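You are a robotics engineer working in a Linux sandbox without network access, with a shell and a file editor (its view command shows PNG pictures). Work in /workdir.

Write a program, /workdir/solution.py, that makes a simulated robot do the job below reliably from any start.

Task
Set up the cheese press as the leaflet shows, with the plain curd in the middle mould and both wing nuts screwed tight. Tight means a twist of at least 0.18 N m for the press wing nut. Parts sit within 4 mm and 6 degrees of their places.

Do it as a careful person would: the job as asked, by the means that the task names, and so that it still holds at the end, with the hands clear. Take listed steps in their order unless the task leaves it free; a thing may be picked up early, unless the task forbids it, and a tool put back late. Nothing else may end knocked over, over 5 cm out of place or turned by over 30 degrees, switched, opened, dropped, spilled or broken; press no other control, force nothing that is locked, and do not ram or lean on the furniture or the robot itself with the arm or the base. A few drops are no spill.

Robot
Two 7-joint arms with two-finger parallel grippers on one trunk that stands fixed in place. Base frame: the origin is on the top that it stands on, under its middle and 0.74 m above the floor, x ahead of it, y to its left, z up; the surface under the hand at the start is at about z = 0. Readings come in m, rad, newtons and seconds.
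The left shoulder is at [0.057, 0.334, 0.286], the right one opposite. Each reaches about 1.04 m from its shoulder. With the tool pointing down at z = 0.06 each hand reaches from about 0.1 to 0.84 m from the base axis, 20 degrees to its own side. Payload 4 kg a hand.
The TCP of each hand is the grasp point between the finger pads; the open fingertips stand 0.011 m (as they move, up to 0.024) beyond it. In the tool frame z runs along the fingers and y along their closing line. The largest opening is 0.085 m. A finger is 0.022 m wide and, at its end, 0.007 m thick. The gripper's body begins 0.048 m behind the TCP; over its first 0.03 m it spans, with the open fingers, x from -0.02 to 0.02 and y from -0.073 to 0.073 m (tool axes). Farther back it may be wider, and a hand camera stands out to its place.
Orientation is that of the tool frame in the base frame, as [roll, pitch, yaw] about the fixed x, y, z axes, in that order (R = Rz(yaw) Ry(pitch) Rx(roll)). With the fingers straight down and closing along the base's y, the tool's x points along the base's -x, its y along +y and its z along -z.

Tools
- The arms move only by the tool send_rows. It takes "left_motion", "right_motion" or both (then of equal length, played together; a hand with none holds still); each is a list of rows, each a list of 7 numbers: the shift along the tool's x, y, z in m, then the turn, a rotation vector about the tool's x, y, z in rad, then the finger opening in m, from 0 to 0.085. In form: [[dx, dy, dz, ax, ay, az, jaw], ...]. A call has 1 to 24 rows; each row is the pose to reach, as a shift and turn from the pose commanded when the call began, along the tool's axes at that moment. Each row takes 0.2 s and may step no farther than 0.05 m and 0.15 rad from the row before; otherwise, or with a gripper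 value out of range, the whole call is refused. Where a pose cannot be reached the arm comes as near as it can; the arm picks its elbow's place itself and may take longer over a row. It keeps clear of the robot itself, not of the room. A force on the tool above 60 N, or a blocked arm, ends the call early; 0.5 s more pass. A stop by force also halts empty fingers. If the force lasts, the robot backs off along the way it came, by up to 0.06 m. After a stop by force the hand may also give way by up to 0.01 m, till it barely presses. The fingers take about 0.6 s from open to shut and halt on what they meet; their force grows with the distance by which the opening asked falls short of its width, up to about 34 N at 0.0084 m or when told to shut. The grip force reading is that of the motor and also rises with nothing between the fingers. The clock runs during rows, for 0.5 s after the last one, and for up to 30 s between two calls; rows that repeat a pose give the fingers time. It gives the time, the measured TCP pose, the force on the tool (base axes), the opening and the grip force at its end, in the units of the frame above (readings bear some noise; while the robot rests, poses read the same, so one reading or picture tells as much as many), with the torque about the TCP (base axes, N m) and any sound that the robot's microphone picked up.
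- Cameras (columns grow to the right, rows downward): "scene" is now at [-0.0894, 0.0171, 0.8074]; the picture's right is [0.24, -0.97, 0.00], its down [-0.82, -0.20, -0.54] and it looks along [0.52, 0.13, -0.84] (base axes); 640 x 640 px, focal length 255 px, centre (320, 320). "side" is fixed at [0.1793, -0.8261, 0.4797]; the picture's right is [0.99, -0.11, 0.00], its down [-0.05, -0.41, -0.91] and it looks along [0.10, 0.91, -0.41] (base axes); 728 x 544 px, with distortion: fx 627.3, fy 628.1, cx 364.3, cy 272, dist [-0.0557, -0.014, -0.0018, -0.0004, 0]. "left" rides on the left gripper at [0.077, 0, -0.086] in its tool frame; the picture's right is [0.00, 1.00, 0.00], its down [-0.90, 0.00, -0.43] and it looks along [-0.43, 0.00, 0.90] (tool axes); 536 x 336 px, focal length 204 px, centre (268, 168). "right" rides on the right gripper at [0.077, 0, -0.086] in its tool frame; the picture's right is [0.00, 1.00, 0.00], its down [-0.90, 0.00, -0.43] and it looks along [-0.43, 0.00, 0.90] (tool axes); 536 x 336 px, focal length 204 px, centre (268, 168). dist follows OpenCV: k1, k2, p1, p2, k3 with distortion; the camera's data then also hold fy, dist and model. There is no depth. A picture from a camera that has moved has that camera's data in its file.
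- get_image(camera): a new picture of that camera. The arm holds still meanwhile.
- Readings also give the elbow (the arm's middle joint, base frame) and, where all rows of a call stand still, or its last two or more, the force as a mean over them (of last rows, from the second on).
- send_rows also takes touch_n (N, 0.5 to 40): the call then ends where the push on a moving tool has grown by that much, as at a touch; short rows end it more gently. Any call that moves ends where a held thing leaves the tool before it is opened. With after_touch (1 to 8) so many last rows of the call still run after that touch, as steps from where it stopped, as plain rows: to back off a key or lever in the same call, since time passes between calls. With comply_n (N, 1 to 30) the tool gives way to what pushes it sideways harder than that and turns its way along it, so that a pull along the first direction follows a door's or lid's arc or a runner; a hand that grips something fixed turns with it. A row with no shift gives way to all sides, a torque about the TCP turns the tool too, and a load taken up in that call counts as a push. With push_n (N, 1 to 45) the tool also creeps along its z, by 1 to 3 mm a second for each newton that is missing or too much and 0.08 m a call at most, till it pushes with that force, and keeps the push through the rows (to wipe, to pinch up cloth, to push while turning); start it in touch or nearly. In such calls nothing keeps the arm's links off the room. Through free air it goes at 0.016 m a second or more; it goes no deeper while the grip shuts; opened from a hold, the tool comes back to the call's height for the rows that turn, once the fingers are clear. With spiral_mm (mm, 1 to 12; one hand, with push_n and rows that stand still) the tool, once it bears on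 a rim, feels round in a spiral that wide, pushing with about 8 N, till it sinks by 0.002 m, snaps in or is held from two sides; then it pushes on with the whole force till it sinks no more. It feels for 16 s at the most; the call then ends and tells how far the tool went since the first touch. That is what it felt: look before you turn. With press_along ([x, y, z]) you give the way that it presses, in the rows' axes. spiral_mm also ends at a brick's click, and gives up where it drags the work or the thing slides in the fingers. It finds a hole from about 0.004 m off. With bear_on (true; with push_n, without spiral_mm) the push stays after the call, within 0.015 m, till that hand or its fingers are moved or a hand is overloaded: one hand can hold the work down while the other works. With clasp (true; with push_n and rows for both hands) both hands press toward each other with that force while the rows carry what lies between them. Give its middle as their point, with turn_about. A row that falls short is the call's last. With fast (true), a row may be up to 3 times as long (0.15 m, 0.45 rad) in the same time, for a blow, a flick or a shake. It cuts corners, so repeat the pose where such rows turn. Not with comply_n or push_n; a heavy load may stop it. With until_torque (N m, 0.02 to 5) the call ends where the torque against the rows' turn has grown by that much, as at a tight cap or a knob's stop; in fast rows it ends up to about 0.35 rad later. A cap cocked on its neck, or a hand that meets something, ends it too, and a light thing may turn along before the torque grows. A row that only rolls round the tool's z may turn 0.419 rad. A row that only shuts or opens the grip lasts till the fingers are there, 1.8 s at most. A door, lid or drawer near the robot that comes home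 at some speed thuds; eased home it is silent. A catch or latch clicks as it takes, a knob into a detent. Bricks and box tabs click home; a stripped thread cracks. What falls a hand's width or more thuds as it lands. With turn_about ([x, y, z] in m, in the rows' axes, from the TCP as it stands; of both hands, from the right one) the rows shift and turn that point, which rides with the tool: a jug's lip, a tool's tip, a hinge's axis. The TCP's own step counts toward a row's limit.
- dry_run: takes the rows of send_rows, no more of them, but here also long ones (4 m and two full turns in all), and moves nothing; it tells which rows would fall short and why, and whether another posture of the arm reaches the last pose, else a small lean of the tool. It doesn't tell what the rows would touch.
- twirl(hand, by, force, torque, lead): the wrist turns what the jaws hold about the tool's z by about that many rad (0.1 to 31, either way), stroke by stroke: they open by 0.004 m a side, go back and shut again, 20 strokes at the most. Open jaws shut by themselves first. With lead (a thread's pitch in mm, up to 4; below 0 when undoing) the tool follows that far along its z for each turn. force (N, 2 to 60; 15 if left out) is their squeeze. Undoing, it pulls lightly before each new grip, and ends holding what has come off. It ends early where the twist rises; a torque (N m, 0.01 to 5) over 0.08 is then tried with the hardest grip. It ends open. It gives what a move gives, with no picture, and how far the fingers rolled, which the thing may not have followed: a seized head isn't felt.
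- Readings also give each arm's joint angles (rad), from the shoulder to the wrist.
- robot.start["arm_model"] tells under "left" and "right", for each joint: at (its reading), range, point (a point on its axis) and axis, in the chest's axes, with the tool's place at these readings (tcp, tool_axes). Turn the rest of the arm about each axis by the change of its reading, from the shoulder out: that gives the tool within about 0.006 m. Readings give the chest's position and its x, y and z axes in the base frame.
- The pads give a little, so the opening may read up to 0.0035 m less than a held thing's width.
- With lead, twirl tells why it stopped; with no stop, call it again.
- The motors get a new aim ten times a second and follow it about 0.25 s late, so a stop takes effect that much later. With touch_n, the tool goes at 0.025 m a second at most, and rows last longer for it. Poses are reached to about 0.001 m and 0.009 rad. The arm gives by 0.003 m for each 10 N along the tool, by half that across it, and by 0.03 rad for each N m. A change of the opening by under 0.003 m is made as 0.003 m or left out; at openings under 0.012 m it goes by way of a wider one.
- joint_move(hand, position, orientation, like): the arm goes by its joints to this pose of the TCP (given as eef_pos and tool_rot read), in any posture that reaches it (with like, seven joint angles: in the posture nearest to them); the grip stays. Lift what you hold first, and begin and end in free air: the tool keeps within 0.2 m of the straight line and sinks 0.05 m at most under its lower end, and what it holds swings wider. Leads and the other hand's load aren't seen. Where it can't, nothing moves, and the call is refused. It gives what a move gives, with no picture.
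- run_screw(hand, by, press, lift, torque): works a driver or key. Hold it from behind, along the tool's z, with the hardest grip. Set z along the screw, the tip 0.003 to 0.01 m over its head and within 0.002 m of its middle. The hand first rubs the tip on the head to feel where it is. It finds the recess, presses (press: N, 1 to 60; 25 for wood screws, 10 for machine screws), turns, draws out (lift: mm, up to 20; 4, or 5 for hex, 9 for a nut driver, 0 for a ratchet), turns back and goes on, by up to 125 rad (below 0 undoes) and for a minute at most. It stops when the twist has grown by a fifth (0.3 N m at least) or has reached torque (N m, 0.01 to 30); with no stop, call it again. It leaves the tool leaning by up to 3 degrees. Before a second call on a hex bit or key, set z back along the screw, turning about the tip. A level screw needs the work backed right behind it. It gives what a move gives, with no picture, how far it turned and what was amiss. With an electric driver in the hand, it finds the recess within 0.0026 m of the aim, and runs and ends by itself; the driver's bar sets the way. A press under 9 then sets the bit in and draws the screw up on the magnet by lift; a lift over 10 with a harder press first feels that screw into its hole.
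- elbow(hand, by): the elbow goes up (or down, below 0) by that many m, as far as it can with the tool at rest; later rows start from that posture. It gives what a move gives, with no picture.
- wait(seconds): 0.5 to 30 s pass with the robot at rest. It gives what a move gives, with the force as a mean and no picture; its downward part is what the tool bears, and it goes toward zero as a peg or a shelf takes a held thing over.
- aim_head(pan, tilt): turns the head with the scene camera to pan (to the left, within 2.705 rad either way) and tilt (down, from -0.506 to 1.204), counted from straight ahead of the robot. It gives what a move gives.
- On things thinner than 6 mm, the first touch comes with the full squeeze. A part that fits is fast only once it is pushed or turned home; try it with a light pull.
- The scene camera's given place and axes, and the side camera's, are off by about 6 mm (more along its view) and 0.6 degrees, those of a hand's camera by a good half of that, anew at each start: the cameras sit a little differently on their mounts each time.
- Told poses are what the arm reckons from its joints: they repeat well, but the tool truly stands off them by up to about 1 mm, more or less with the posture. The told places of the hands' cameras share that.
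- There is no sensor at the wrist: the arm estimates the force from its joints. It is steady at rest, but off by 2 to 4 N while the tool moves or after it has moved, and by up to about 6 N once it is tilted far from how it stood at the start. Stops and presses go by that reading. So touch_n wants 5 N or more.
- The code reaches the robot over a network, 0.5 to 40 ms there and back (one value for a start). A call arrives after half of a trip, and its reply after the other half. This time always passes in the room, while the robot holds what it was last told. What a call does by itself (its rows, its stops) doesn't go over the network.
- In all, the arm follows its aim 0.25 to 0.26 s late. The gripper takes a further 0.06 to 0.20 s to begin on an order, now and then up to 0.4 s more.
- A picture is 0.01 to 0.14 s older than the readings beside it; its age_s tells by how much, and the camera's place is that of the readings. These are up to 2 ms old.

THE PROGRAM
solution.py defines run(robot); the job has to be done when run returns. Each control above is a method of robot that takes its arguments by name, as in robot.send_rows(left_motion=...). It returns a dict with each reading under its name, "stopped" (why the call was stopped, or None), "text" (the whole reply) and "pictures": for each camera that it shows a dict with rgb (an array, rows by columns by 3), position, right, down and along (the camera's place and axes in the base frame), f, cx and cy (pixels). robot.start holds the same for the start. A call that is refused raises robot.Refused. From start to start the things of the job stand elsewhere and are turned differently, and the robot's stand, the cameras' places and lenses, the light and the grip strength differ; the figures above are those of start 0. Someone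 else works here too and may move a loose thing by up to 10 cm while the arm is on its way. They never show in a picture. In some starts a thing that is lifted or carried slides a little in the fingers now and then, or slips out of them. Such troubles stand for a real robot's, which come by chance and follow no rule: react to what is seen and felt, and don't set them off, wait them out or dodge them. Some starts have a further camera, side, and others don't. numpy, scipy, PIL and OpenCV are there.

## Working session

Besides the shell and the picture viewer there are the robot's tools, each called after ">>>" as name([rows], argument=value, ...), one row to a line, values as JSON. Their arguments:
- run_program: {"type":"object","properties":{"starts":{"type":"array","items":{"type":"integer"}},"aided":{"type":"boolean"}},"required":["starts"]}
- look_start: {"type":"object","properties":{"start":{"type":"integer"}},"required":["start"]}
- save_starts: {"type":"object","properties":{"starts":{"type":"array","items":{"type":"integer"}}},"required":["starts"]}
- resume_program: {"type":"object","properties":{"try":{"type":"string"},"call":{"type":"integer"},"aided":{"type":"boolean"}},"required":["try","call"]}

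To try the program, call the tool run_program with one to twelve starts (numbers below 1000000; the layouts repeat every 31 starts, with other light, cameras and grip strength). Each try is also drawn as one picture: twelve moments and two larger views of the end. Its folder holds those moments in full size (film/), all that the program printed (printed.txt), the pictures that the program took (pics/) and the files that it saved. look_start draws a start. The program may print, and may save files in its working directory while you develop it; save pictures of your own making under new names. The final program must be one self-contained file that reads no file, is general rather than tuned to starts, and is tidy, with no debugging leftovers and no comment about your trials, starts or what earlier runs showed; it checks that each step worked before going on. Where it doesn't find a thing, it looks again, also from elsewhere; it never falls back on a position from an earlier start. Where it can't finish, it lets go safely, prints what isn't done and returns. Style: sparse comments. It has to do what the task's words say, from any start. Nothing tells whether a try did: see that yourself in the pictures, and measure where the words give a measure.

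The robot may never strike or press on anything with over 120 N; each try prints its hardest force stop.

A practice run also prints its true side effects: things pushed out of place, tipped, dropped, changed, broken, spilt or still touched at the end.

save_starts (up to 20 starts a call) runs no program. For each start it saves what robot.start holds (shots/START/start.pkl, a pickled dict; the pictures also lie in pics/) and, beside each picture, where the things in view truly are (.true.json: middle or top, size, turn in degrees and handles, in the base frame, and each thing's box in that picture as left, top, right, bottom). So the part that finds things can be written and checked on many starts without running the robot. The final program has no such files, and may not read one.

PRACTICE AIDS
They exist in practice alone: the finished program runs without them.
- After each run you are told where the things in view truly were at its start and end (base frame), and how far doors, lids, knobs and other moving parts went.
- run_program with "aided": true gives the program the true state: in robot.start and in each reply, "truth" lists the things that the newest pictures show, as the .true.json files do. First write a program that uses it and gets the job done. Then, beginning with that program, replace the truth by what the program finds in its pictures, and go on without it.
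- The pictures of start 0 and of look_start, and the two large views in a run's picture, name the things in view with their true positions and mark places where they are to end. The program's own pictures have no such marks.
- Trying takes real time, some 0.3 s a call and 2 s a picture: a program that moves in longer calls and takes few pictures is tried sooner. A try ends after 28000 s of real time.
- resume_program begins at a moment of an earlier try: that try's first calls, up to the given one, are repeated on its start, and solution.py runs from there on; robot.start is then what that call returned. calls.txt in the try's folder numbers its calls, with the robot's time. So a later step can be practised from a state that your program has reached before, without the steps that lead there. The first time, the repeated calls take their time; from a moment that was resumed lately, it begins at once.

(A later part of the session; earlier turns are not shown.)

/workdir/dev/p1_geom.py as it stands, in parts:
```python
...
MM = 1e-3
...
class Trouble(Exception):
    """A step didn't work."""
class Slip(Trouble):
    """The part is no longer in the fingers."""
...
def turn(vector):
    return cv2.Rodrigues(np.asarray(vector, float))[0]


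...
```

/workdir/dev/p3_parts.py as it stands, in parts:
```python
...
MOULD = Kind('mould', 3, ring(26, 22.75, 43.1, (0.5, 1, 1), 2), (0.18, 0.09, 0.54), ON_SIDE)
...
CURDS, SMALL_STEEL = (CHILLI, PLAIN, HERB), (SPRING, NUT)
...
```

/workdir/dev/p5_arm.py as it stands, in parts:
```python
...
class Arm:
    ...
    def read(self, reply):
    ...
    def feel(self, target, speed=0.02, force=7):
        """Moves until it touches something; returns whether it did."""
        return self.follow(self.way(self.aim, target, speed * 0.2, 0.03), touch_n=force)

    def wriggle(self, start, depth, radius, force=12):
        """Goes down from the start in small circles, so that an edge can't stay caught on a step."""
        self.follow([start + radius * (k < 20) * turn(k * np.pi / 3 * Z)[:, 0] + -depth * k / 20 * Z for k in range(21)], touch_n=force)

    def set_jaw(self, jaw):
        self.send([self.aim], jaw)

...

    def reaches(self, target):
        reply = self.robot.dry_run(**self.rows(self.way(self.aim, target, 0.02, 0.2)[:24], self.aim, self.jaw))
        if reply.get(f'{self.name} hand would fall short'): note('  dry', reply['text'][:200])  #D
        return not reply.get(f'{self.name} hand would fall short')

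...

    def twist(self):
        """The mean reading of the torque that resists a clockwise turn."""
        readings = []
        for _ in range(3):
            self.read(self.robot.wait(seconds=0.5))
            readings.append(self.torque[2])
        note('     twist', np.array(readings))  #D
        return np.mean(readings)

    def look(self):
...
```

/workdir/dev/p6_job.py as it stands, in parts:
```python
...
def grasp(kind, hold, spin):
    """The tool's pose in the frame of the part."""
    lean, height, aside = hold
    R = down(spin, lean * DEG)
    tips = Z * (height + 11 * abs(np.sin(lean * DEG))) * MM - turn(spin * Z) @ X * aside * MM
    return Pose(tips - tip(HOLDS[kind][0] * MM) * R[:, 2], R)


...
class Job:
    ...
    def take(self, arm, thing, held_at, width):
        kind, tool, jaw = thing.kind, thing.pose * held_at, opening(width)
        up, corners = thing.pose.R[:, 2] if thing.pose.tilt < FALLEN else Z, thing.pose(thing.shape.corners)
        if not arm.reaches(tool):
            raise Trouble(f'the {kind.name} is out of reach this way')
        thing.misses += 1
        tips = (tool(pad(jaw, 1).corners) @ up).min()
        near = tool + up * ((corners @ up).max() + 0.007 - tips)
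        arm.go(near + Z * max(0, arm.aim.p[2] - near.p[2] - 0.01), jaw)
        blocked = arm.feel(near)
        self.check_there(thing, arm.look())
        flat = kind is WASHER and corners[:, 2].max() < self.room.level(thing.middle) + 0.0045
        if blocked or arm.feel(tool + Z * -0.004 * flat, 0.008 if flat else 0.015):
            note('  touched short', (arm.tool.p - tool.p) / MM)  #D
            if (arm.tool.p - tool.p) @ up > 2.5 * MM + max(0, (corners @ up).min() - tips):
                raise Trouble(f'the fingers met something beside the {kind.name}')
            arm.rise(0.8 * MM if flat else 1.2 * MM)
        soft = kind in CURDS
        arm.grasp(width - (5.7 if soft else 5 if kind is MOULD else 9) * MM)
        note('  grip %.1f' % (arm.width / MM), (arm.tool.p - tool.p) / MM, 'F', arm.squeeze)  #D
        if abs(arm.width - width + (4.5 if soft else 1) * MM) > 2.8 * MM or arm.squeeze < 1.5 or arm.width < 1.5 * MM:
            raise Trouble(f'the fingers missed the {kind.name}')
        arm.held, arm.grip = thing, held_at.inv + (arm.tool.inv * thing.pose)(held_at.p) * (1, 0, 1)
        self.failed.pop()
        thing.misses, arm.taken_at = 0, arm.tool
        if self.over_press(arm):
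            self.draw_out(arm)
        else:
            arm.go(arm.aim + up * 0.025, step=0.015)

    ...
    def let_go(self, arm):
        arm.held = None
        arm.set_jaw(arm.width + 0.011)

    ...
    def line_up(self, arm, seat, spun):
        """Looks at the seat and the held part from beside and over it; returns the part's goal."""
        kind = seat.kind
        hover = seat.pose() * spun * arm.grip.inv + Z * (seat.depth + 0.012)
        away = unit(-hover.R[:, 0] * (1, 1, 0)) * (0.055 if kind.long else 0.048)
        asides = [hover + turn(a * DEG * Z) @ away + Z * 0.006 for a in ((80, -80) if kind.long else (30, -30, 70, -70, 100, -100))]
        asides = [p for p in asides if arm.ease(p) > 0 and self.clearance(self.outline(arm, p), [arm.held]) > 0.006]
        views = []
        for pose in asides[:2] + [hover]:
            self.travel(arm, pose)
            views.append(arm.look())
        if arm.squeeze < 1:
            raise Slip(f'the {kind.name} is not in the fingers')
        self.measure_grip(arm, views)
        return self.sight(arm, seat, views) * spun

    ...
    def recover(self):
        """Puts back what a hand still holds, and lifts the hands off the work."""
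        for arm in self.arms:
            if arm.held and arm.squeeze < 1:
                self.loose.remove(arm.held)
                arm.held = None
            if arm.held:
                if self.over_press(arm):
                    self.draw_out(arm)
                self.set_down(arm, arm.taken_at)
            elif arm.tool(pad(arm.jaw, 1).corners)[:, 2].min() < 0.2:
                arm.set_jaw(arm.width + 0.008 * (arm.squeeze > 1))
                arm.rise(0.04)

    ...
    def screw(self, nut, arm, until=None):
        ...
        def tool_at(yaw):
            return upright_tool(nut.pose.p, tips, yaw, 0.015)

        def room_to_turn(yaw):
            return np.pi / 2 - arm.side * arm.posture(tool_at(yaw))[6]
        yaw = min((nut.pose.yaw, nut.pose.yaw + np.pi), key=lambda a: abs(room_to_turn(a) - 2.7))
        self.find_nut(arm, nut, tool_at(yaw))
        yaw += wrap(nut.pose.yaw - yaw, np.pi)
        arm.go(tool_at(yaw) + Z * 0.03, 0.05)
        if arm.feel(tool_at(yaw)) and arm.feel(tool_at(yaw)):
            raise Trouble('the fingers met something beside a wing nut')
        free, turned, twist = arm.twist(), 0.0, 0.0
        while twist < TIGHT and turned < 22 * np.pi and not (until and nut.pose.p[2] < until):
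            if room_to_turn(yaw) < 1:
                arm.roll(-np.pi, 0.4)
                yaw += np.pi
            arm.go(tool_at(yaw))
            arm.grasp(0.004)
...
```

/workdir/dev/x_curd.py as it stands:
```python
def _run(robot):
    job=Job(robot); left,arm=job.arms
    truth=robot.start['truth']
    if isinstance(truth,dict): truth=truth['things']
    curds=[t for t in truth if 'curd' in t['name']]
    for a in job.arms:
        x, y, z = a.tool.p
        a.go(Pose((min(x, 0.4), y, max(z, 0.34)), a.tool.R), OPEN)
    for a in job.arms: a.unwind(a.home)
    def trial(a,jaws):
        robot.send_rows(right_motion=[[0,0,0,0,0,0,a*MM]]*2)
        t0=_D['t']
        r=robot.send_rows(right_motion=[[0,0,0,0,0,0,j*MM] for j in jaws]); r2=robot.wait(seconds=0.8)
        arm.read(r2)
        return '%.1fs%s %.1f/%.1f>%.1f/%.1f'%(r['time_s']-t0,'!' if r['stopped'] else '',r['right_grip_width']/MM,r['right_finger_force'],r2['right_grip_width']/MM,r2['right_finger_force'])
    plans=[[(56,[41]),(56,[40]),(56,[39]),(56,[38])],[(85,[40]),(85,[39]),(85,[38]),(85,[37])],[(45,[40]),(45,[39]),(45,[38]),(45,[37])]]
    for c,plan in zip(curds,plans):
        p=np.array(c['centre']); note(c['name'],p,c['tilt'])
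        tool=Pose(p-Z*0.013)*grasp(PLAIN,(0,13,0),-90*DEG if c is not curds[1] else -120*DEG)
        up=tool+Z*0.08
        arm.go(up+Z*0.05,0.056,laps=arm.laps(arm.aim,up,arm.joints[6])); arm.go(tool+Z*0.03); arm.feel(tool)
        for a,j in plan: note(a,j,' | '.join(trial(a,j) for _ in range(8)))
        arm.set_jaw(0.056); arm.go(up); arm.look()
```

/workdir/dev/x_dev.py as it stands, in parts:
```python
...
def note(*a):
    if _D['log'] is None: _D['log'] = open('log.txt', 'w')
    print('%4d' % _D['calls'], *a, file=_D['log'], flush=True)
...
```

>>> run_program(starts=[17,10], aided=true)

```text
start 17: the program ran to its end; ended at 404 s after 313 calls; force stops 0; side effects: press curd1 broken; press curd2 broken; picture: runs/029_start17/film.png
truly, at the start (base frame, m): cheese press foot middle [0.38, 0.1, 0.088], turned -90.0 degrees; whey pan middle [0.495, 0.375, 0.014], turned -90.0 degrees; draining plate middle [0.405, 0.39, 0.016], turned -90.0 degrees; cheese mould middle [0.495, -0.11, 0.03], turned -90.0 degrees; chilli curd middle [0.427, -0.205, 0.021], turned -70.0 degrees; cheese follower middle [0.335, -0.11, 0.024], turned -90.0 degrees; cheese mould middle [0.495, -0.195, 0.03], turned -90.0 degrees; plain curd middle [0.424, -0.307, 0.021], turned 113.0 degrees; cheese follower middle [0.157, -0.041, 0.016], turned -38.0 degrees; cheese mould middle [0.504, -0.346, 0.026], turned 161.0 degrees; herb curd middle [0.474, 0.05, 0.021], turned 8.0 degrees; cheese follower middle [0.346, -0.315, 0.024], turned -34.0 degrees; wooden press bar middle [0.312, 0.37, 0.025], turned -90.0 degrees; red press bar middle [0.252, 0.37, 0.022], turned -90.0 degrees; press spring middle [0.242, 0.146, 0.02], turned -146.0 degrees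; brass press washer middle [0.255, -0.096, 0.017], turned -90.0 degrees
truly, at the end (base frame, m): cheese press foot middle [0.38, 0.1, 0.088], turned -90.0 degrees; whey pan middle [0.495, 0.375, 0.014], turned -90.0 degrees; draining plate middle [0.405, 0.39, 0.016], turned -90.0 degrees; cheese mould middle [0.495, -0.11, 0.03], turned -90.0 degrees; chilli curd middle [0.428, -0.204, 0.021], turned -70.0 degrees; cheese follower middle [0.335, -0.11, 0.024], turned -90.0 degrees; cheese mould middle [0.496, -0.195, 0.03], turned -90.0 degrees; plain curd middle [0.424, -0.307, 0.021], turned 116.0 degrees; cheese follower middle [0.157, -0.041, 0.016], turned -38.0 degrees; cheese mould middle [0.504, -0.347, 0.026], turned 162.0 degrees; herb curd middle [0.474, 0.05, 0.021], turned 11.0 degrees; cheese follower middle [0.346, -0.315, 0.024], turned -34.0 degrees; wooden press bar middle [0.312, 0.37, 0.025], turned -90.0 degrees; red press bar middle [0.252, 0.37, 0.022], turned -90.0 degrees; press spring middle [0.242, 0.146, 0.02], turned -146.0 degrees; brass press washer middle [0.255, -0.096, 0.017], turned -90.0 degrees

start 10: the program ran to its end; ended at 388 s after 313 calls; force stops 0; side effects: press curd1 broken; press curd2 broken; picture: runs/029_start10/film.png
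truly, at the start (base frame, m): cheese press foot middle [0.38, 0.0, 0.088], turned -90.0 degrees; whey pan middle [0.491, 0.257, 0.014], turned -93.0 degrees; draining plate middle [0.405, 0.29, 0.016], turned -90.0 degrees; cheese mould middle [0.495, -0.21, 0.03], turned -90.0 degrees; chilli curd middle [0.416, -0.317, 0.021], turned -15.0 degrees; cheese follower middle [0.496, -0.123, 0.024], turned 158.0 degrees; cheese mould middle [0.495, -0.295, 0.03], turned -90.0 degrees; plain curd middle [0.415, -0.38, 0.021], turned -90.0 degrees; cheese follower middle [0.335, -0.295, 0.024], turned -90.0 degrees; cheese mould middle [0.496, -0.393, 0.03], turned -98.0 degrees; herb curd middle [0.341, -0.205, 0.021], turned 23.0 degrees; cheese follower middle [0.343, -0.399, 0.024], turned 11.0 degrees; wooden press bar middle [0.312, 0.27, 0.025], turned -90.0 degrees; red press bar middle [0.252, 0.27, 0.022], turned -90.0 degrees; press spring middle [0.14, -0.056, 0.012], turned 56.0 degrees; brass press washer middle [0.255, -0.196, 0.017], turned -90.0 degrees
truly, at the end (base frame, m): cheese press foot middle [0.38, 0.0, 0.088], turned -90.0 degrees; whey pan middle [0.491, 0.257, 0.014], turned -93.0 degrees; draining plate middle [0.405, 0.29, 0.016], turned -90.0 degrees; cheese mould middle [0.495, -0.21, 0.03], turned -90.0 degrees; chilli curd middle [0.416, -0.317, 0.021], turned -11.0 degrees; cheese follower middle [0.496, -0.123, 0.024], turned 158.0 degrees; cheese mould middle [0.495, -0.295, 0.03], turned -90.0 degrees; plain curd middle [0.415, -0.38, 0.021], turned -86.0 degrees; cheese follower middle [0.335, -0.295, 0.024], turned -90.0 degrees; cheese mould middle [0.496, -0.393, 0.03], turned -98.0 degrees; herb curd middle [0.34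, -0.204, 0.021], turned 25.0 degrees; cheese follower middle [0.343, -0.399, 0.024], turned 11.0 degrees; wooden press bar middle [0.312, 0.27, 0.025], turned -90.0 degrees; red press bar middle [0.252, 0.27, 0.022], turned -90.0 degrees; press spring middle [0.14, -0.056, 0.012], turned 56.0 degrees; brass press washer middle [0.255, -0.196, 0.017], turned -90.0 degrees
```

```bash
cd /workdir; cut -c6- runs/029_start17/log.txt runs/029_start10/log.txt
```

```text
chilli curd [ 0.43 -0.2   0.02] 0
56 [41] 1.0s 41.5/1.1>41.5/0.9 | 0.9s 41.5/0.8>41.5/0.4 | 0.9s 41.8/0.3>41.8/0.7 | 0.9s 40.9/0.5>41.2/0.5 | 1.0s 41.2/0.7>41.2/0.6 | 1.0s 41.2/0.9>41.2/0.9 | 0.9s 41.5/0.8>41.5/0.8 | 1.1s 41.5/0.7>41.5/0.3
56 [40] 0.9s 39.1/2.7>39.7/2.0 | 1.0s 39.7/2.4>39.7/1.9 | 1.2s 39.7/1.9>39.7/2.0 | 0.9s 39.1/3.3>39.1/2.0 | 1.1s 40.3/0.9>40.3/0.7 | 1.1s 39.7/1.5>39.7/1.7 | 1.4s 39.1/1.3>39.1/2.2 | 1.0s 40.3/1.3>40.3/1.0
56 [39] 1.1s 38.7/2.0>38.7/2.2 | 0.9s 39.1/1.7>39.1/2.0 | 1.1s 38.7/2.5>38.7/2.8 | 1.0s 38.4/3.4>38.4/2.6 | 1.0s 38.4/3.1>38.7/2.4 | 0.9s 39.1/3.0>39.1/2.2 | 1.1s 39.7/1.7>39.7/2.1 | 0.9s 35.7/25.0>39.7/0.9
56 [38] 1.4s 37.5/2.6>37.5/2.7 | 1.0s 33.5/21.0>38.4/1.0 | 1.1s 37.5/2.0>37.5/2.3 | 1.1s 37.5/1.5>37.5/1.7 | 0.9s 37.5/2.9>37.5/2.0 | 1.0s 37.5/2.8>37.5/2.0 | 1.2s 37.5/2.5>37.5/2.2 | 1.3s 37.5/2.3>37.5/2.0
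plain curd [ 0.42 -0.31  0.02] 0
85 [40] 1.1s 40.0/0.9>40.0/1.1 | 1.3s 40.0/1.4>40.0/1.2 | 1.2s 40.0/0.9>40.0/0.7 | 1.8s! 41.5/0.1>41.5/0.1 | 1.1s 40.0/0.6>40.0/0.8 | 1.1s 40.0/0.2>40.0/0.5 | 1.3s 40.9/0.6>40.9/0.2 | 1.4s 40.9/0.5>40.3/1.2
85 [39] 1.8s! 40.9/0.1>40.9/0.1 | 1.2s 40.0/1.3>40.0/0.9 | 1.3s 39.1/1.5>39.7/0.9 | 1.1s 39.7/0.5>40.0/0.3 | 1.3s 40.0/1.2>40.0/0.9 | 1.1s 39.7/0.3>39.7/0.6 | 1.2s 39.1/1.2>39.1/0.9 | 1.1s 39.7/0.4>39.7/1.0
85 [38] 1.3s 37.2/2.2>37.2/1.8 | 1.3s 37.2/2.5>37.2/1.5 | 1.5s 37.2/2.5>37.2/2.1 | 1.2s 38.1/1.3>38.1/1.8 | 1.8s! 38.1/0.2>38.4/0.8 | 1.3s 38.1/1.3>38.1/0.8 | 1.2s 38.1/1.0>38.1/1.2 | 1.2s 38.7/1.3>38.7/1.3
85 [37] 1.1s 36.0/3.1>36.0/1.9 | 1.8s! 37.2/0.1>37.2/0.5 | 1.1s 37.2/0.9>37.2/1.5 | 1.1s 38.1/0.6>38.1/0.9 | 1.2s 38.1/0.9>38.1/1.1 | 1.4s 37.5/1.3>37.5/0.6 | 1.1s 37.5/0.5>37.5/1.0 | 1.1s 37.2/1.0>37.2/1.3
herb curd [0.47 0.05 0.02] 0
45 [40] 0.9s 40.3/1.0>40.3/0.5 | 0.9s 38.7/3.0>38.7/2.5 | 1.1s 39.1/1.9>39.1/1.7 | 0.9s 40.3/1.3>40.3/0.4 | 1.2s 39.1/2.1>39.1/1.4 | 0.9s 40.0/1.2>40.3/0.7 | 1.1s 38.7/1.4>38.7/2.4 | 0.9s 40.0/0.9>40.0/0.7
45 [39] 1.0s 38.7/1.6>38.7/2.3 | 1.2s 38.4/1.7>38.4/2.3 | 1.1s 38.4/1.7>38.4/2.0 | 1.1s 38.4/1.8>38.4/2.4 | 0.9s 38.7/2.6>38.7/1.5 | 0.9s 38.4/2.3>38.4/2.3 | 1.2s 38.7/2.1>38.7/2.0 | 1.2s 38.7/1.5>38.7/2.0
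45 [38] 0.9s 38.4/1.7>38.4/2.2 | 1.6s! 38.1/0.1>38.1/1.0 | 1.0s 38.4/0.9>38.4/1.3 | 0.9s 38.7/1.4>38.7/0.7 | 0.9s 38.7/0.6>38.7/0.5 | 0.9s 38.1/1.2>38.1/1.1 | 1.0s 38.4/0.9>38.4/1.2 | 1.0s 38.7/1.0>38.4/1.1
45 [37] 1.1s 36.0/2.7>36.0/1.9 | 0.9s 37.2/1.6>37.2/1.2 | 0.9s 37.2/1.0>37.2/0.7 | 1.0s 36.0/2.6>36.0/1.5 | 1.0s 37.2/1.6>37.2/1.4 | 1.4s! 37.5/0.1>37.5/0.9 | 0.9s 37.2/0.9>37.2/0.9 | 1.0s 37.2/0.6>37.2/0.7
end t 404.2
chilli curd [ 0.42 -0.32  0.02] 0
56 [41] 1.1s 41.6/0.8>41.6/0.5 | 1.1s 41.6/0.7>41.6/1.2 | 0.9s 41.2/0.9>41.2/1.5 | 1.1s 41.2/0.7>41.2/1.3 | 1.1s 41.6/0.5>41.6/0.9 | 0.9s 41.6/0.8>41.6/1.0 | 1.1s 42.0/0.9>42.0/1.1 | 1.2s 41.2/0.8>41.2/0.8
56 [40] 0.9s 40.4/1.1>40.4/1.4 | 0.9s 40.4/1.1>40.4/1.3 | 1.0s 38.8/3.1>38.8/2.2 | 1.3s 37.6/3.3>38.0/3.2 | 0.9s 38.8/2.3>38.8/1.7 | 1.3s 40.0/1.4>40.0/1.1 | 1.2s 40.4/0.6>40.4/1.1 | 0.9s 40.8/1.1>40.4/0.9
56 [39] 1.7s! 39.6/2.9>39.2/1.3 | 1.1s 39.6/1.9>39.6/1.3 | 0.9s 38.4/3.4>38.0/2.2 | 0.9s 39.2/1.7>39.6/1.2 | 1.1s 39.6/1.0>39.6/1.2 | 1.5s! 40.4/3.1>39.6/1.5 | 1.1s 39.2/1.4>39.2/1.6 | 1.0s 39.6/1.6>39.6/1.1
56 [38] 1.7s! 38.4/2.3>38.4/1.7 | 1.9s! 38.4/2.4>38.4/2.3 | 0.9s 38.8/1.2>38.8/1.1 | 1.1s 38.4/2.7>38.4/2.1 | 1.1s 38.8/2.0>38.8/1.9 | 0.9s 38.4/1.9>38.4/1.9 | 0.9s 38.8/1.7>38.8/1.9 | 1.1s 38.4/2.3>38.4/2.8
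plain curd [ 0.41 -0.38  0.02] 0
85 [40] 1.9s! 40.8/1.7>40.8/0.9 | 1.1s 40.4/0.6>40.8/0.7 | 1.2s 40.4/1.8>40.8/1.2 | 1.1s 38.8/8.6>40.4/0.2 | 1.1s 40.0/1.0>40.0/0.6 | 1.4s 40.4/0.7>40.8/1.1 | 1.6s! 40.8/1.6>40.4/0.4 | 1.1s 40.0/0.8>40.0/0.8
85 [39] 1.3s 39.2/1.6>39.6/2.0 | 1.1s 39.2/1.5>39.6/2.0 | 1.1s 36.8/26.2>38.8/0.5 | 1.1s 38.8/0.9>38.8/1.1 | 1.1s 37.6/2.8>37.6/2.3 | 1.2s 40.0/1.1>40.0/0.7 | 1.1s 40.0/0.9>40.0/0.6 | 1.1s 40.0/0.3>40.0/1.0
85 [38] 1.2s 38.4/10.6>38.4/1.3 | 1.1s 38.4/1.6>38.4/1.2 | 1.1s 38.4/1.2>38.4/1.3 | 1.2s 38.4/1.2>38.4/0.9 | 1.5s 38.4/1.7>38.4/1.0 | 1.3s 37.2/3.2>36.8/2.5 | 1.3s 38.4/1.1>38.8/0.9 | 1.1s 38.4/1.5>38.4/1.3
85 [37] 1.1s 37.2/1.8>37.6/2.0 | 1.1s 37.6/2.5>37.6/2.5 | 1.1s 37.6/2.0>37.6/1.8 | 2.2s! 40.0/1.3>37.2/1.1 | 1.2s 37.2/1.2>37.2/1.6 | 1.1s 37.2/1.5>37.2/0.8 | 1.1s 37.6/1.5>37.6/1.1 | 1.1s 33.6/26.0>37.6/0.7
herb curd [ 0.34 -0.2   0.02] 0
45 [40] 1.5s 40.4/0.0>40.8/0.7 | 1.1s 38.8/1.8>38.8/2.1 | 0.9s 40.0/1.3>40.0/1.4 | 0.9s 40.4/0.7>40.4/0.2 | 1.0s 40.4/0.8>40.4/0.1 | 0.9s 40.4/0.9>40.4/0.8 | 0.9s 38.8/2.7>38.8/2.2 | 0.9s 38.8/2.8>38.8/2.1
45 [39] 0.9s 39.2/1.3>39.2/0.9 | 0.9s 39.6/1.5>39.6/1.3 | 1.5s 33.2/1.3>39.6/0.5 | 0.9s 39.2/1.5>39.2/0.9 | 1.0s 39.2/0.6>39.2/0.7 | 0.9s 39.6/0.3>39.6/0.7 | 1.9s! 39.6/1.5>39.6/0.2 | 0.9s 38.0/4.2>38.0/2.4
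45 [38] 1.7s! 38.4/1.5>38.4/1.7 | 1.0s 38.4/1.4>38.4/1.0 | 1.4s 39.6/0.1>38.4/1.1 | 0.9s 38.4/0.9>38.4/0.4 | 1.0s 37.2/9.2>38.4/0.8 | 0.9s 38.4/1.3>38.4/0.4 | 0.9s 37.6/12.8>39.6/0.7 | 1.0s 38.4/1.2>38.4/0.9
45 [37] 0.9s 37.6/1.4>37.2/1.3 | 0.9s 37.6/0.6>37.6/1.2 | 0.9s 36.4/4.6>36.0/2.7 | 0.9s 37.2/1.1>37.2/1.3 | 0.9s 37.6/1.0>37.6/1.0 | 0.9s 36.4/11.4>37.6/0.9 | 1.5s! 38.0/1.9>37.6/0.4 | 1.5s! 38.4/2.5>37.6/1.1
end t 388.2
```

```bash
cd /workdir; python - <<'E'
s=open('dev/x_curd.py').read()
s=s.replace("[[0,0,0,0,0,0,j*MM] for j in jaws]","[[0,0,0.0012*(k%2==0)*(len(jaws)>1),0,0,0,j*MM] for k,j in enumerate(jaws)]")
s=s[:s.index("    plans=")]+"    plans=[[(56,[38,39.3])]*4,[(56,[39,40.3])]*4,[(56,[37,38.3])]*4]\n"+s[s.index("    for c,plan"):]
open('dev/x_curd.py','w').write(s)
E
./mk dev/x_dev.py dev/x_curd.py
```

```text
1666 solution.py
```

>>> run_program(starts=[17,10], aided=true)

```text
start 17: the program ran to its end; ended at 430 s after 313 calls; force stops 0; side effects: none; picture: runs/030_start17/film.png
truly, at the start (base frame, m): cheese press foot middle [0.38, 0.1, 0.088], turned -90.0 degrees; whey pan middle [0.495, 0.375, 0.014], turned -90.0 degrees; draining plate middle [0.405, 0.39, 0.016], turned -90.0 degrees; cheese mould middle [0.495, -0.11, 0.03], turned -90.0 degrees; chilli curd middle [0.427, -0.205, 0.021], turned -70.0 degrees; cheese follower middle [0.335, -0.11, 0.024], turned -90.0 degrees; cheese mould middle [0.495, -0.195, 0.03], turned -90.0 degrees; plain curd middle [0.424, -0.307, 0.021], turned 113.0 degrees; cheese follower middle [0.157, -0.041, 0.016], turned -38.0 degrees; cheese mould middle [0.504, -0.346, 0.026], turned 161.0 degrees; herb curd middle [0.474, 0.05, 0.021], turned 8.0 degrees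; cheese follower middle [0.346, -0.315, 0.024], turned -34.0 degrees; wooden press bar middle [0.312, 0.37, 0.025], turned -90.0 degrees; red press bar middle [0.252, 0.37, 0.022], turned -90.0 degrees; press spring middle [0.242, 0.146, 0.02], turned -146.0 degrees; brass press washer middle [0.255, -0.096, 0.017], turned -90.0 degrees
truly, at the end (base frame, m): cheese press foot middle [0.38, 0.1, 0.088], turned -90.0 degrees; whey pan middle [0.495, 0.375, 0.014], turned -90.0 degrees; draining plate middle [0.405, 0.39, 0.016], turned -90.0 degrees; cheese mould middle [0.495, -0.11, 0.03], turned -90.0 degrees; chilli curd middle [0.427, -0.204, 0.021], turned -75.0 degrees; cheese follower middle [0.335, -0.11, 0.024], turned -90.0 degrees; cheese mould middle [0.495, -0.195, 0.03], turned -90.0 degrees; plain curd middle [0.424, -0.307, 0.021], turned 116.0 degrees; cheese follower middle [0.157, -0.041, 0.016], turned -38.0 degrees; cheese mould middle [0.504, -0.347, 0.026], turned 161.0 degrees; herb curd middle [0.474, 0.05, 0.021], turned 11.0 degrees; cheese follower middle [0.346, -0.315, 0.024], turned -34.0 degrees; wooden press bar middle [0.312, 0.37, 0.025], turned -90.0 degrees; red press bar middle [0.252, 0.37, 0.022], turned -90.0 degrees; press spring middle [0.242, 0.146, 0.02], turned -146.0 degrees; brass press washer middle [0.255, -0.096, 0.017], turned -90.0 degrees

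start 10: the program ran to its end; ended at 410 s after 313 calls; force stops 0; side effects: none; picture: runs/030_start10/film.png
truly, at the start (base frame, m): cheese press foot middle [0.38, 0.0, 0.088], turned -90.0 degrees; whey pan middle [0.491, 0.257, 0.014], turned -93.0 degrees; draining plate middle [0.405, 0.29, 0.016], turned -90.0 degrees; cheese mould middle [0.495, -0.21, 0.03], turned -90.0 degrees; chilli curd middle [0.416, -0.317, 0.021], turned -15.0 degrees; cheese follower middle [0.496, -0.123, 0.024], turned 158.0 degrees; cheese mould middle [0.495, -0.295, 0.03], turned -90.0 degrees; plain curd middle [0.415, -0.38, 0.021], turned -90.0 degrees; cheese follower middle [0.335, -0.295, 0.024], turned -90.0 degrees; cheese mould middle [0.496, -0.393, 0.03], turned -98.0 degrees; herb curd middle [0.341, -0.205, 0.021], turned 23.0 degrees; cheese follower middle [0.343, -0.399, 0.024], turned 11.0 degrees; wooden press bar middle [0.312, 0.27, 0.025], turned -90.0 degrees; red press bar middle [0.252, 0.27, 0.022], turned -90.0 degrees; press spring middle [0.14, -0.056, 0.012], turned 56.0 degrees; brass press washer middle [0.255, -0.196, 0.017], turned -90.0 degrees
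truly, at the end (base frame, m): cheese press foot middle [0.38, 0.0, 0.088], turned -90.0 degrees; whey pan middle [0.491, 0.257, 0.014], turned -93.0 degrees; draining plate middle [0.405, 0.29, 0.016], turned -90.0 degrees; cheese mould middle [0.495, -0.21, 0.03], turned -90.0 degrees; chilli curd middle [0.417, -0.316, 0.021], turned -11.0 degrees; cheese follower middle [0.496, -0.123, 0.024], turned 158.0 degrees; cheese mould middle [0.495, -0.295, 0.03], turned -90.0 degrees; plain curd middle [0.416, -0.379, 0.021], turned -86.0 degrees; cheese follower middle [0.335, -0.295, 0.024], turned -90.0 degrees; cheese mould middle [0.496, -0.393, 0.03], turned -98.0 degrees; herb curd middle [0.341, -0.204, 0.021], turned 28.0 degrees; cheese follower middle [0.343, -0.399, 0.024], turned 11.0 degrees; wooden press bar middle [0.312, 0.27, 0.025], turned -90.0 degrees; red press bar middle [0.252, 0.27, 0.022], turned -90.0 degrees; press spring middle [0.14, -0.056, 0.012], turned 56.0 degrees; brass press washer middle [0.255, -0.196, 0.017], turned -90.0 degrees
```

```bash
cd /workdir; cut -c6- runs/030_start17/log.txt runs/030_start10/log.txt
```

```text
chilli curd [ 0.43 -0.2   0.02] 0
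56 [38, 39.3] 1.5s 39.1/0.0>39.7/0.6 | 1.4s 40.9/0.0>39.1/5.5 | 1.4s 40.0/0.1>40.0/0.4 | 1.5s 39.1/0.5>39.7/1.2 | 1.5s 39.7/0.7>39.7/1.1 | 1.5s 39.1/0.0>39.7/1.0 | 1.4s 39.7/0.8>39.7/1.0 | 1.4s 39.1/0.8>39.1/0.7
56 [38, 39.3] 1.5s 39.7/0.7>39.7/1.3 | 1.5s 39.7/0.9>39.7/1.3 | 1.7s 39.7/0.0>39.7/0.3 | 1.4s 39.7/0.8>39.7/0.9 | 1.4s 39.7/0.9>39.7/0.1 | 1.5s 40.0/0.6>40.0/1.1 | 1.5s 40.0/0.7>40.0/0.7 | 1.4s 39.1/0.7>39.1/0.8
56 [38, 39.3] 1.4s 39.7/0.2>39.7/0.5 | 1.4s 39.7/1.1>39.7/1.1 | 1.4s 39.7/0.7>39.7/1.2 | 1.5s 39.7/0.7>39.7/1.2 | 1.4s 39.7/0.5>39.7/0.7 | 1.4s 40.0/1.0>40.0/0.3 | 1.4s 38.1/2.0>38.1/1.9 | 1.5s 39.7/0.2>39.7/0.7
56 [38, 39.3] 1.5s 39.7/0.2>39.7/0.8 | 1.4s 39.7/0.2>39.7/0.6 | 1.4s 40.0/0.8>40.0/0.9 | 1.4s 39.1/0.5>39.1/0.5 | 1.4s 39.7/1.0>39.7/0.7 | 1.5s 39.7/0.6>39.7/0.9 | 1.5s 39.1/1.3>39.1/0.9 | 1.4s 39.7/0.9>39.7/1.1
plain curd [ 0.42 -0.31  0.02] 0
56 [39, 40.3] 1.4s 40.3/0.2>40.3/0.5 | 1.5s 40.3/0.3>40.3/0.6 | 1.5s 40.9/0.8>40.9/0.8 | 1.4s 40.3/0.4>40.3/0.8 | 1.4s 40.9/0.8>40.9/0.0 | 1.4s 40.9/1.4>40.9/0.5 | 1.5s 40.3/0.6>40.3/1.0 | 1.5s 40.9/1.0>40.9/0.9
56 [39, 40.3] 1.4s 40.9/0.4>40.9/0.3 | 1.4s 41.2/0.4>41.2/0.9 | 1.4s 41.2/1.2>41.2/0.8 | 1.5s 40.3/0.6>40.3/1.0 | 1.5s 40.9/1.0>40.9/0.3 | 1.4s 40.9/0.9>40.9/0.7 | 1.4s 41.2/1.1>41.2/0.8 | 1.4s 40.3/1.1>40.3/0.2
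56 [39, 40.3] 1.5s 40.3/0.8>40.3/0.8 | 1.5s 40.9/1.0>40.9/1.7 | 1.4s 40.9/0.9>40.9/1.1 | 1.4s 40.9/1.4>40.9/1.0 | 1.4s 41.2/0.5>41.2/0.5 | 1.5s 40.3/0.6>40.3/1.0 | 1.5s 40.9/1.0>40.9/1.2 | 1.4s 40.9/1.4>40.9/1.1
56 [39, 40.3] 1.4s 40.9/1.7>40.9/0.7 | 1.4s 40.9/1.6>40.9/0.8 | 1.5s 40.9/0.9>40.9/0.9 | 1.5s 40.9/0.1>40.3/1.2 | 0.9s 40.9/1.3>40.9/0.8 | 1.4s 41.2/1.2>41.2/0.7 | 1.4s 40.3/1.3>40.3/1.5 | 1.5s 40.3/0.9>40.3/0.6
herb curd [0.47 0.05 0.02] 0
56 [37, 38.3] 1.5s 38.1/2.8>38.1/2.9 | 0.9s 38.7/2.3>38.7/2.1 | 1.4s 38.7/2.5>38.7/2.0 | 1.4s 38.1/2.9>38.1/2.6 | 1.5s 38.1/2.5>38.1/2.0 | 1.5s 36.9/0.0>38.7/0.8 | 1.4s 38.7/0.5>38.7/0.5 | 1.5s 39.1/0.8>38.7/0.7
56 [37, 38.3] 1.4s 39.1/0.9>39.1/0.6 | 1.4s 38.4/0.4>38.4/0.9 | 1.4s 39.1/1.1>39.1/1.1 | 1.4s 38.4/1.2>38.4/1.3 | 1.5s 38.7/1.1>38.7/0.5 | 1.5s 38.7/0.9>38.7/1.3 | 1.4s 38.4/0.7>38.4/1.0 | 1.4s 38.7/1.0>38.7/1.2
56 [37, 38.3] 1.5s 39.1/1.3>39.1/1.0 | 1.5s 38.4/1.2>38.4/0.8 | 0.9s 38.7/1.5>38.4/1.1 | 1.4s 38.7/0.8>38.7/0.4 | 1.4s 38.7/1.2>38.7/1.0 | 1.5s 39.1/0.7>39.1/1.3 | 1.5s 38.4/1.0>38.4/0.7 | 1.4s 38.7/1.0>38.7/0.4
56 [37, 38.3] 1.4s 38.7/1.4>38.7/0.9 | 1.4s 39.1/1.1>39.1/0.7 | 1.5s 38.4/0.5>38.4/1.1 | 1.5s 38.7/0.8>38.7/0.8 | 1.4s 39.1/0.9>39.1/0.8 | 1.4s 39.1/0.8>39.1/1.8 | 1.4s 38.4/0.7>38.4/0.5 | 1.5s 38.4/0.9>38.4/0.7
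end t 429.6
chilli curd [ 0.42 -0.32  0.02] 0
56 [38, 39.3] 1.5s 39.6/1.3>39.6/1.0 | 1.6s 39.6/1.1>39.6/1.8 | 1.4s 39.6/1.2>39.6/0.9 | 1.6s 39.6/1.4>39.6/1.3 | 1.5s 39.6/1.0>39.6/0.8 | 1.4s 39.6/0.7>39.6/1.1 | 1.5s 39.6/1.1>39.6/1.0 | 0.9s 39.6/1.7>39.6/1.2
56 [38, 39.3] 1.4s 40.0/0.9>40.0/1.0 | 1.5s 39.6/1.6>39.6/1.0 | 1.4s 39.6/1.5>39.6/1.5 | 1.4s 38.0/2.6>37.6/2.8 | 1.5s 39.6/0.1>39.6/0.1 | 1.5s 39.6/0.2>39.6/0.1 | 0.9s 39.6/0.0>39.6/0.1 | 1.4s 39.6/0.1>39.6/0.1
56 [38, 39.3] 1.5s 39.6/0.2>39.6/0.5 | 0.9s 39.6/0.1>39.6/0.2 | 1.4s 39.6/0.1>39.6/0.0 | 1.4s 39.6/0.1>39.6/0.0 | 1.4s 39.6/0.0>39.6/0.1 | 1.5s 39.6/0.6>39.6/0.4 | 1.4s 39.6/0.7>39.6/0.9 | 1.4s 39.6/1.0>39.6/0.7
56 [38, 39.3] 1.4s 39.6/0.3>39.6/0.1 | 1.4s 39.6/0.4>39.6/0.5 | 1.4s 39.6/0.3>39.6/0.4 | 1.4s 39.6/0.1>39.6/0.5 | 1.5s 39.6/0.1>39.6/0.5 | 0.9s 39.6/0.2>39.6/0.0 | 0.9s 39.6/0.1>39.6/0.3 | 1.5s 39.6/0.4>39.6/0.2
plain curd [ 0.41 -0.38  0.02] 0
56 [39, 40.3] 1.4s 40.8/0.9>40.8/0.6 | 1.4s 39.6/0.1>41.2/0.5 | 1.5s 40.4/0.9>40.4/0.5 | 1.4s 40.4/0.7>40.4/0.5 | 1.4s 40.4/1.1>40.4/0.8 | 1.4s 40.8/0.8>40.8/0.7 | 1.4s 41.2/1.3>41.2/1.0 | 1.5s 40.4/1.0>40.4/0.8
56 [39, 40.3] 1.4s 40.4/0.3>40.4/0.6 | 1.4s 40.4/0.6>40.4/1.3 | 1.4s 40.8/0.7>40.8/1.2 | 1.4s 41.2/0.5>40.8/0.5 | 1.5s 41.2/0.4>41.2/0.8 | 1.4s 40.4/0.5>40.4/0.6 | 1.4s 40.4/0.8>40.4/0.8 | 1.4s 40.8/0.8>40.8/0.8
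56 [39, 40.3] 1.4s 40.8/0.9>40.8/1.0 | 1.5s 41.2/0.8>41.2/0.8 | 1.4s 40.4/1.5>40.4/0.5 | 1.5s 40.4/0.4>40.4/0.7 | 1.4s 40.8/1.0>40.8/0.9 | 1.4s 41.2/0.8>41.2/1.1 | 1.4s 40.4/0.4>40.4/0.7 | 0.9s 40.4/1.0>40.4/1.1
56 [39, 40.3] 1.4s 40.8/1.3>40.4/1.0 | 1.4s 40.8/0.7>40.8/1.6 | 1.4s 41.2/1.2>41.2/1.2 | 1.5s 40.8/0.6>40.8/1.4 | 1.4s 40.8/1.7>40.8/0.9 | 1.4s 41.2/1.0>41.2/0.1 | 1.4s 40.4/1.7>40.4/0.7 | 1.4s 40.4/1.1>40.4/1.1
herb curd [ 0.34 -0.2   0.02] 0
56 [37, 38.3] 1.5s 39.2/2.0>39.2/2.1 | 1.4s 37.6/3.9>37.6/3.7 | 1.4s 38.8/2.2>38.8/1.8 | 1.4s 39.2/2.3>39.2/1.4 | 1.4s 38.8/2.6>38.8/2.6 | 1.5s 39.2/1.8>39.2/2.3 | 1.4s 38.8/2.5>38.8/2.0 | 1.5s 39.2/1.2>39.2/1.7
56 [37, 38.3] 1.4s 38.8/2.4>38.8/2.7 | 1.4s 38.4/1.0>38.8/2.1 | 1.5s 39.2/1.7>39.2/1.9 | 1.4s 39.2/2.2>39.2/2.2 | 1.5s 38.8/2.0>38.8/2.5 | 1.4s 39.2/1.8>39.2/2.4 | 1.4s 38.8/2.2>38.8/2.1 | 1.5s 38.0/0.5>39.2/1.9
56 [37, 38.3] 1.4s 38.8/2.3>38.8/2.2 | 1.4s 39.2/1.7>39.2/1.9 | 1.4s 38.8/2.1>38.8/3.2 | 1.4s 39.2/2.0>39.2/1.7 | 1.5s 39.2/1.8>39.2/2.3 | 1.4s 38.8/2.1>38.8/2.3 | 1.4s 39.2/2.0>39.2/2.1 | 1.4s 38.8/1.9>38.8/1.8
56 [37, 38.3] 1.4s 39.2/1.9>39.2/2.1 | 1.5s 39.2/1.8>39.2/1.6 | 1.4s 39.2/1.9>39.2/1.9 | 1.5s 32.4/12.9>38.8/0.4 | 1.4s 39.2/0.4>39.2/0.0 | 1.4s 38.4/1.3>38.4/1.4 | 1.4s 38.8/1.3>38.8/0.5 | 1.5s 38.8/0.7>38.8/0.7
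end t 409.8
```

```bash
cd /workdir; for d in runs/01[5-9]*_start* runs/02[0-5]*_start*; do [ -f $d/log.txt ] && awk -v d=$d '/==/{k=$3" "$4} /stop .*left the tool/{print d, $1, k, $5,$6}' $d/log.txt; done; ./lg 10 "== wing" 0; sed -n '/== wing/,/== tighten/p' runs/025_start10/log.txt | cut -c1-150 | head -60; sed -n '/== wing/,/== tighten/p' runs/025_start1/log.txt | cut -c1-150 | sed -n 12,50p
```

```text
runs/015_start3 336 plain curd row 1
runs/017_start10 210 mould [ row 5
runs/023_start10 878 wing nut row 4
runs/023_start17 688 red bar row 4
runs/023_start17 898 wing nut row 22
runs/023_start2 811 wing nut row 5
runs/023_start25 59 whey pan row 4
runs/023_start25 758 spring [-128. row 4
runs/023_start25 967 washer [-128. row 6
runs/023_start3 829 wing nut row 2
runs/023_start6 677 red bar row 4
runs/023_start6 720 red bar row 4
runs/023_start6 764 red bar row 6
runs/025_start10 303 plain curd row 4
runs/025_start10 808 wing nut row 4
runs/025_start17 259 chilli curd row 1
runs/025_start3 786 wing nut row 20
runs/025_start6 104 draining plate row 6
runs/025_start8 103 draining plate row 5
 793 == wing nut [128.    0.  151.5]
 793   plan left cost 57.3 lean 0 [ 0.64  2.25  0.43 -1.25] [ 0.39  1.92  0.96 -2.21]
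 793   shift left cost 2.2 [0.22 0.03 0.04] 0 [0.39 0.21 0.04] 0
 799   seen wing nut 0.58 moved [0.32 0.8  0.09] z 1.1 tilt 0.1
 799   there 0.48
 799   shift left cost 2.2 [0.22 0.03 0.03] 0 [0.39 0.21 0.04] 0
 805   there 0.39
 807   grip 3.6 [0.   0.13 0.14] F 38.2
 808    stop stopped in row 4 (left hand): the held thing left the tool; the commanded pose is now the measured one [-0.6 -0.1 -0.6] [ 0.06 -0.18 -0.1
 808   TROUBLE stopped in row 4 (left hand): the held thing left the tool; the commanded pose is now the measured one [(0.0, 33.4), (0.0852, 0.2)]
 814   set down [0.21 0.04 0.02]
 814   plan left cost 1.9 lean 0 [ 0.62  2.25  0.45 -1.2 ] [ 0.39  1.92  0.96 -2.21]
 820   seen wing nut 0.60 moved [ 0.87  0.16 -7.66] z 1.5 tilt 0.1
 820   there 0.53
 820   TROUBLE the wing nut lies otherwise than it seemed [(0.0848, 0.0), (0.0852, 0.2)]
 822   plan left cost 61.0 lean 0 [ 0.65  2.25  0.42 -1.03] [ 0.39  1.92  0.96 -2.21]
 822   shift left cost 2.2 [0.22 0.02 0.03] 0 [0.4  0.21 0.04] 0
 828   seen wing nut 0.58 moved [ 0.1  -0.51  1.45] z 1.5 tilt 0.1
 828   there 0.51
 828   shift left cost 2.2 [0.22 0.02 0.03] 0 [0.4  0.21 0.04] 0
 834   there 0.44
 836   grip 3.6 [ 0.4  -0.17  0.31] F 37.4
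 843   set down [0.38 0.2  0.02]
 843   plan left cost 4.9 lean 0 [ 0.64  2.18  0.48 -1.78] [ 0.39  1.92  0.96 -2.21]
 851   seen wing nut 0.61 moved [1.08 1.27 0.08] z 8.0 tilt 0.0
 851   there 0.57
 856   there 0.59
 858   grip 15.6 [ 0.49 -0.09 -0.28] F 35.5
 869   in hand 0.42 0.41 [ 0.09 -0.09 -0.34 -0.06] [ -7.82   0.01  11.   -14.18] w 15.6
 869   seat [-0.09  0.02 -0.14] -0.00 support [0.66 0.64 0.32]
 870    settle 0 [ 0.15 -0.22  0.08  0.15 -0.22  0.08]
 871   on rod True [ 0.26 -0.19 -1.22]
 872   turned [ 0.06 -0.49 -1.72] [-1.7  0.   7.1] 1.009 0.0156
 874   pulled True [0. 0. 0.] [-0.9 -0.5  1.1]
 882   nut [-0.29 -0.47 -0.28] z 158.4 yaw -0 judge 0.53
 882 == wing nut [-128.     0.   151.5]
 882   plan left cost 2.8 lean 0 [ 0.76  1.84  0.66 -0.03] [ 0.72  1.27  1.22 -2.22]
 889   seen wing nut 0.57 moved [ 0.48  1.02 -0.51] z 7.9 tilt 0.1
 889   there 0.53
 894   there 0.49
 896   grip 15.6 [-0.28  0.26 -0.37] F 33.3
 907   in hand 0.51 0.51 [ 0.08 -0.01 -0.63 -0.65] [-4.63 -0.02  5.42 -2.06] w 15.6
 907   seat [ 0.26  0.23 -0.34] 0.00 support [0.64 0.64 0.3 ]
 909    settle 1 [-0.25  0.07 -0.13 -0.25  0.07 -0.13]
 910   on rod True [-0.47 -0.2  -1.43]
 911   turned [ 0.13  1.1  -2.03] [-1.2  0.5  5.2] 0.817 0.0156
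 913   pulled True [0. 0. 0.] [-1.  -0.1  0.1]
 921   nut [ 0.03  0.01 -0.33] z 157.8 yaw 1 judge 0.47
 921 == tighten
 769   pulled True [0. 0. 0.] [ 1.2 -3.   0.8]
 777   nut [-0.15 -0.65  0.65] z 158.9 yaw 0 judge 0.50
 777 == wing nut [-128.     0.   151.5]
 777   plan left cost 46.0 lean 0 [ 0.76  1.88  0.62 -0.54] [ 0.72  1.26  1.22 -2.22]
 777   shift left cost 2.6 [ 0.21 -0.1   0.03] 0 [0.39 0.22 0.04] 0
 783   seen wing nut 0.56 moved [-0.17  0.24  0.11] z -0.1 tilt 0.0
 783   there 0.57
 783   shift left cost 2.6 [ 0.21 -0.1   0.03] 0 [0.39 0.22 0.04] 0
 789   there 0.53
 791   grip 3.7 [-0.35  0.57 -0.02] F 38.0
 798   set down [0.38 0.2  0.02]
 798   plan left cost 6.0 lean 0 [ 0.64  2.18  0.48 -2.23] [ 0.72  1.26  1.22 -2.22]
 805   seen wing nut 0.57 moved [-0.06  0.27  0.71] z 8.7 tilt 0.0
 805   there 0.58
 810   there 0.50
 810   touched short [ 0.56 -0.05 35.99]
 810   TROUBLE the fingers met something beside the wing nut [(0.0207, 0.0), (0.0847, 0.0)]
 812   plan right cost 6.8 lean 0 [ 1.03  1.13  1.04 -0.06] [0.39 1.91 0.96 2.24]
 812   shift right cost 3.2 [0.39 0.22 0.04] 0 [0.42 0.22 0.04] 0
 821   seen wing nut 0.64 moved [0.98 0.23 1.34] z 9.4 tilt 0.0
 821   there 0.57
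 821   shift right cost 3.2 [0.39 0.22 0.04] 0 [0.42 0.22 0.04] 0
 827   there 0.49
 829   grip 3.7 [-0.09  0.01  0.44] F 38.6
 836   set down [0.43 0.2  0.02]
 836   plan right cost 2.8 lean 0 [1.08 1.   1.11 0.81] [0.39 1.91 0.96 2.24]
 846   seen wing nut 0.62 moved [0.36 0.18 1.2 ] z 9.0 tilt 0.0
 846   there 0.49
 851   there 0.41
 853   grip 15.6 [0.66 0.15 0.36] F 39.7
 864   in hand 0.46 0.48 [-0.16  0.02 -0.04  1.54] [-1.3   0.01  1.63  3.11] w 15.6
 864   seat [ 0.42 -0.29  0.27] -0.00 support [0.63 0.48 0.31]
 867    settle 2 [0.28 0.   0.24 0.28 0.   0.24]
 868   on rod True [ 0.34  0.08 -2.66]
 869   turned [ 0.64 -0.02 -3.16] [-1.3 -2.2  4.1] -0.611 0.0156
 871   pulled True [ 0.1 -0.1  0.1] [-0.1 -2.  -0.9]
 879   nut [ 0.1  -0.05 -0.32] z 157.4 yaw 0 judge 0.55
 879 == tighten
```

```bash
cd /workdir; cat > /tmp/e.py <<'E'
from dev.ed import ed
ed('p5_arm.py','''    def twist(self):
        """The mean reading of the torque that resists a clockwise turn."""
        readings = []
        for _ in range(3):
            self.read(self.robot.wait(seconds=0.5))
            readings.append(self.torque[2])
        note('     twist', np.array(readings))  #D
        return np.mean(readings)
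''','''    def steady(self, reading, count):
        values = []
        for _ in range(count):
            self.read(self.robot.wait(seconds=0.5))
            values.append(reading())
        note('     steady', np.array(values))  #D
        return np.median(values)

    def twist(self):
        """The torque that resists a clockwise turn."""
        return self.steady(lambda: self.torque[2], 3)

    def grips(self):
        return self.width > 1.5 * MM and (self.squeeze > 1 or self.steady(lambda: self.squeeze, 4) > 0.3)
''')
ed('p5_arm.py','''    def reaches(self, target):''','''    def grasp_softly(self, width):
        """Closes on soft food just far enough to bear it; returns whether it does."""
        for short in (3, 3.8, 4.6, 5.4, 6.4):
            self.grasp(width - short * MM)
            if self.steady(lambda: self.squeeze, 5) > 1.1:
                return True
            self.grasp(width + 0.008)
        return False

    def reaches(self, target):''')
ed('p5_arm.py','''    def wriggle(''','''    def blocked(self, target, speed=0.02):
        """Like feel, but the touch has to show twice, since setting off can pass for one."""
        return self.feel(target, speed) and self.feel(target, speed)

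    def wriggle(''')
ed('p6_job.py',"blocked = arm.feel(near)","blocked = arm.blocked(near)")
ed('p6_job.py',"if blocked or arm.feel(tool + Z * -0.004 * flat, 0.008 if flat else 0.015):","if blocked or arm.blocked(tool + Z * -0.004 * flat, 0.008 if flat else 0.015):")
ed('p6_job.py',"if arm.feel(tool_at(yaw)) and arm.feel(tool_at(yaw)):","if arm.blocked(tool_at(yaw)):")
ed('p6_job.py','''        soft = kind in CURDS
        arm.grasp(width - (5.7 if soft else 5 if kind is MOULD else 9) * MM)
        note('  grip %.1f' % (arm.width / MM), (arm.tool.p - tool.p) / MM, 'F', arm.squeeze)  #D
        if abs(arm.width - width + (4.5 if soft else 1) * MM) > 2.8 * MM or arm.squeeze < 1.5 or arm.width < 1.5 * MM:
            raise Trouble(f'the fingers missed the {kind.name}')
''','''        if kind in CURDS:
            taken = arm.grasp_softly(width)
        else:
            arm.grasp(width - (5 if kind is MOULD else 9) * MM)
            taken = abs(arm.width - width + MM) < 2.8 * MM and arm.grips()
        note('  grip %.1f' % (arm.width / MM), (arm.tool.p - tool.p) / MM, 'F', arm.squeeze, 'jaw %.1f' % (arm.jaw / MM))  #D
        if not taken:
            arm.grasp(max(jaw, arm.width + 0.005))
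            raise Trouble(f'the fingers missed the {kind.name}')
''')
ed('p6_job.py','''        if arm.squeeze < 1:
            raise Slip(''','''        if not arm.grips():
            raise Slip(''')
ed('p6_job.py',"if arm.held and arm.squeeze < 1:","if arm.held and not arm.grips():")
ed('p6_job.py',"                arm.set_jaw(arm.width + 0.008 * (arm.squeeze > 1))\n","                if arm.grips():\n                    self.let_go(arm)\n")
E
./py /tmp/e.py; ./mk dev/x_dev.py
```

```text
1666 solution.py
```

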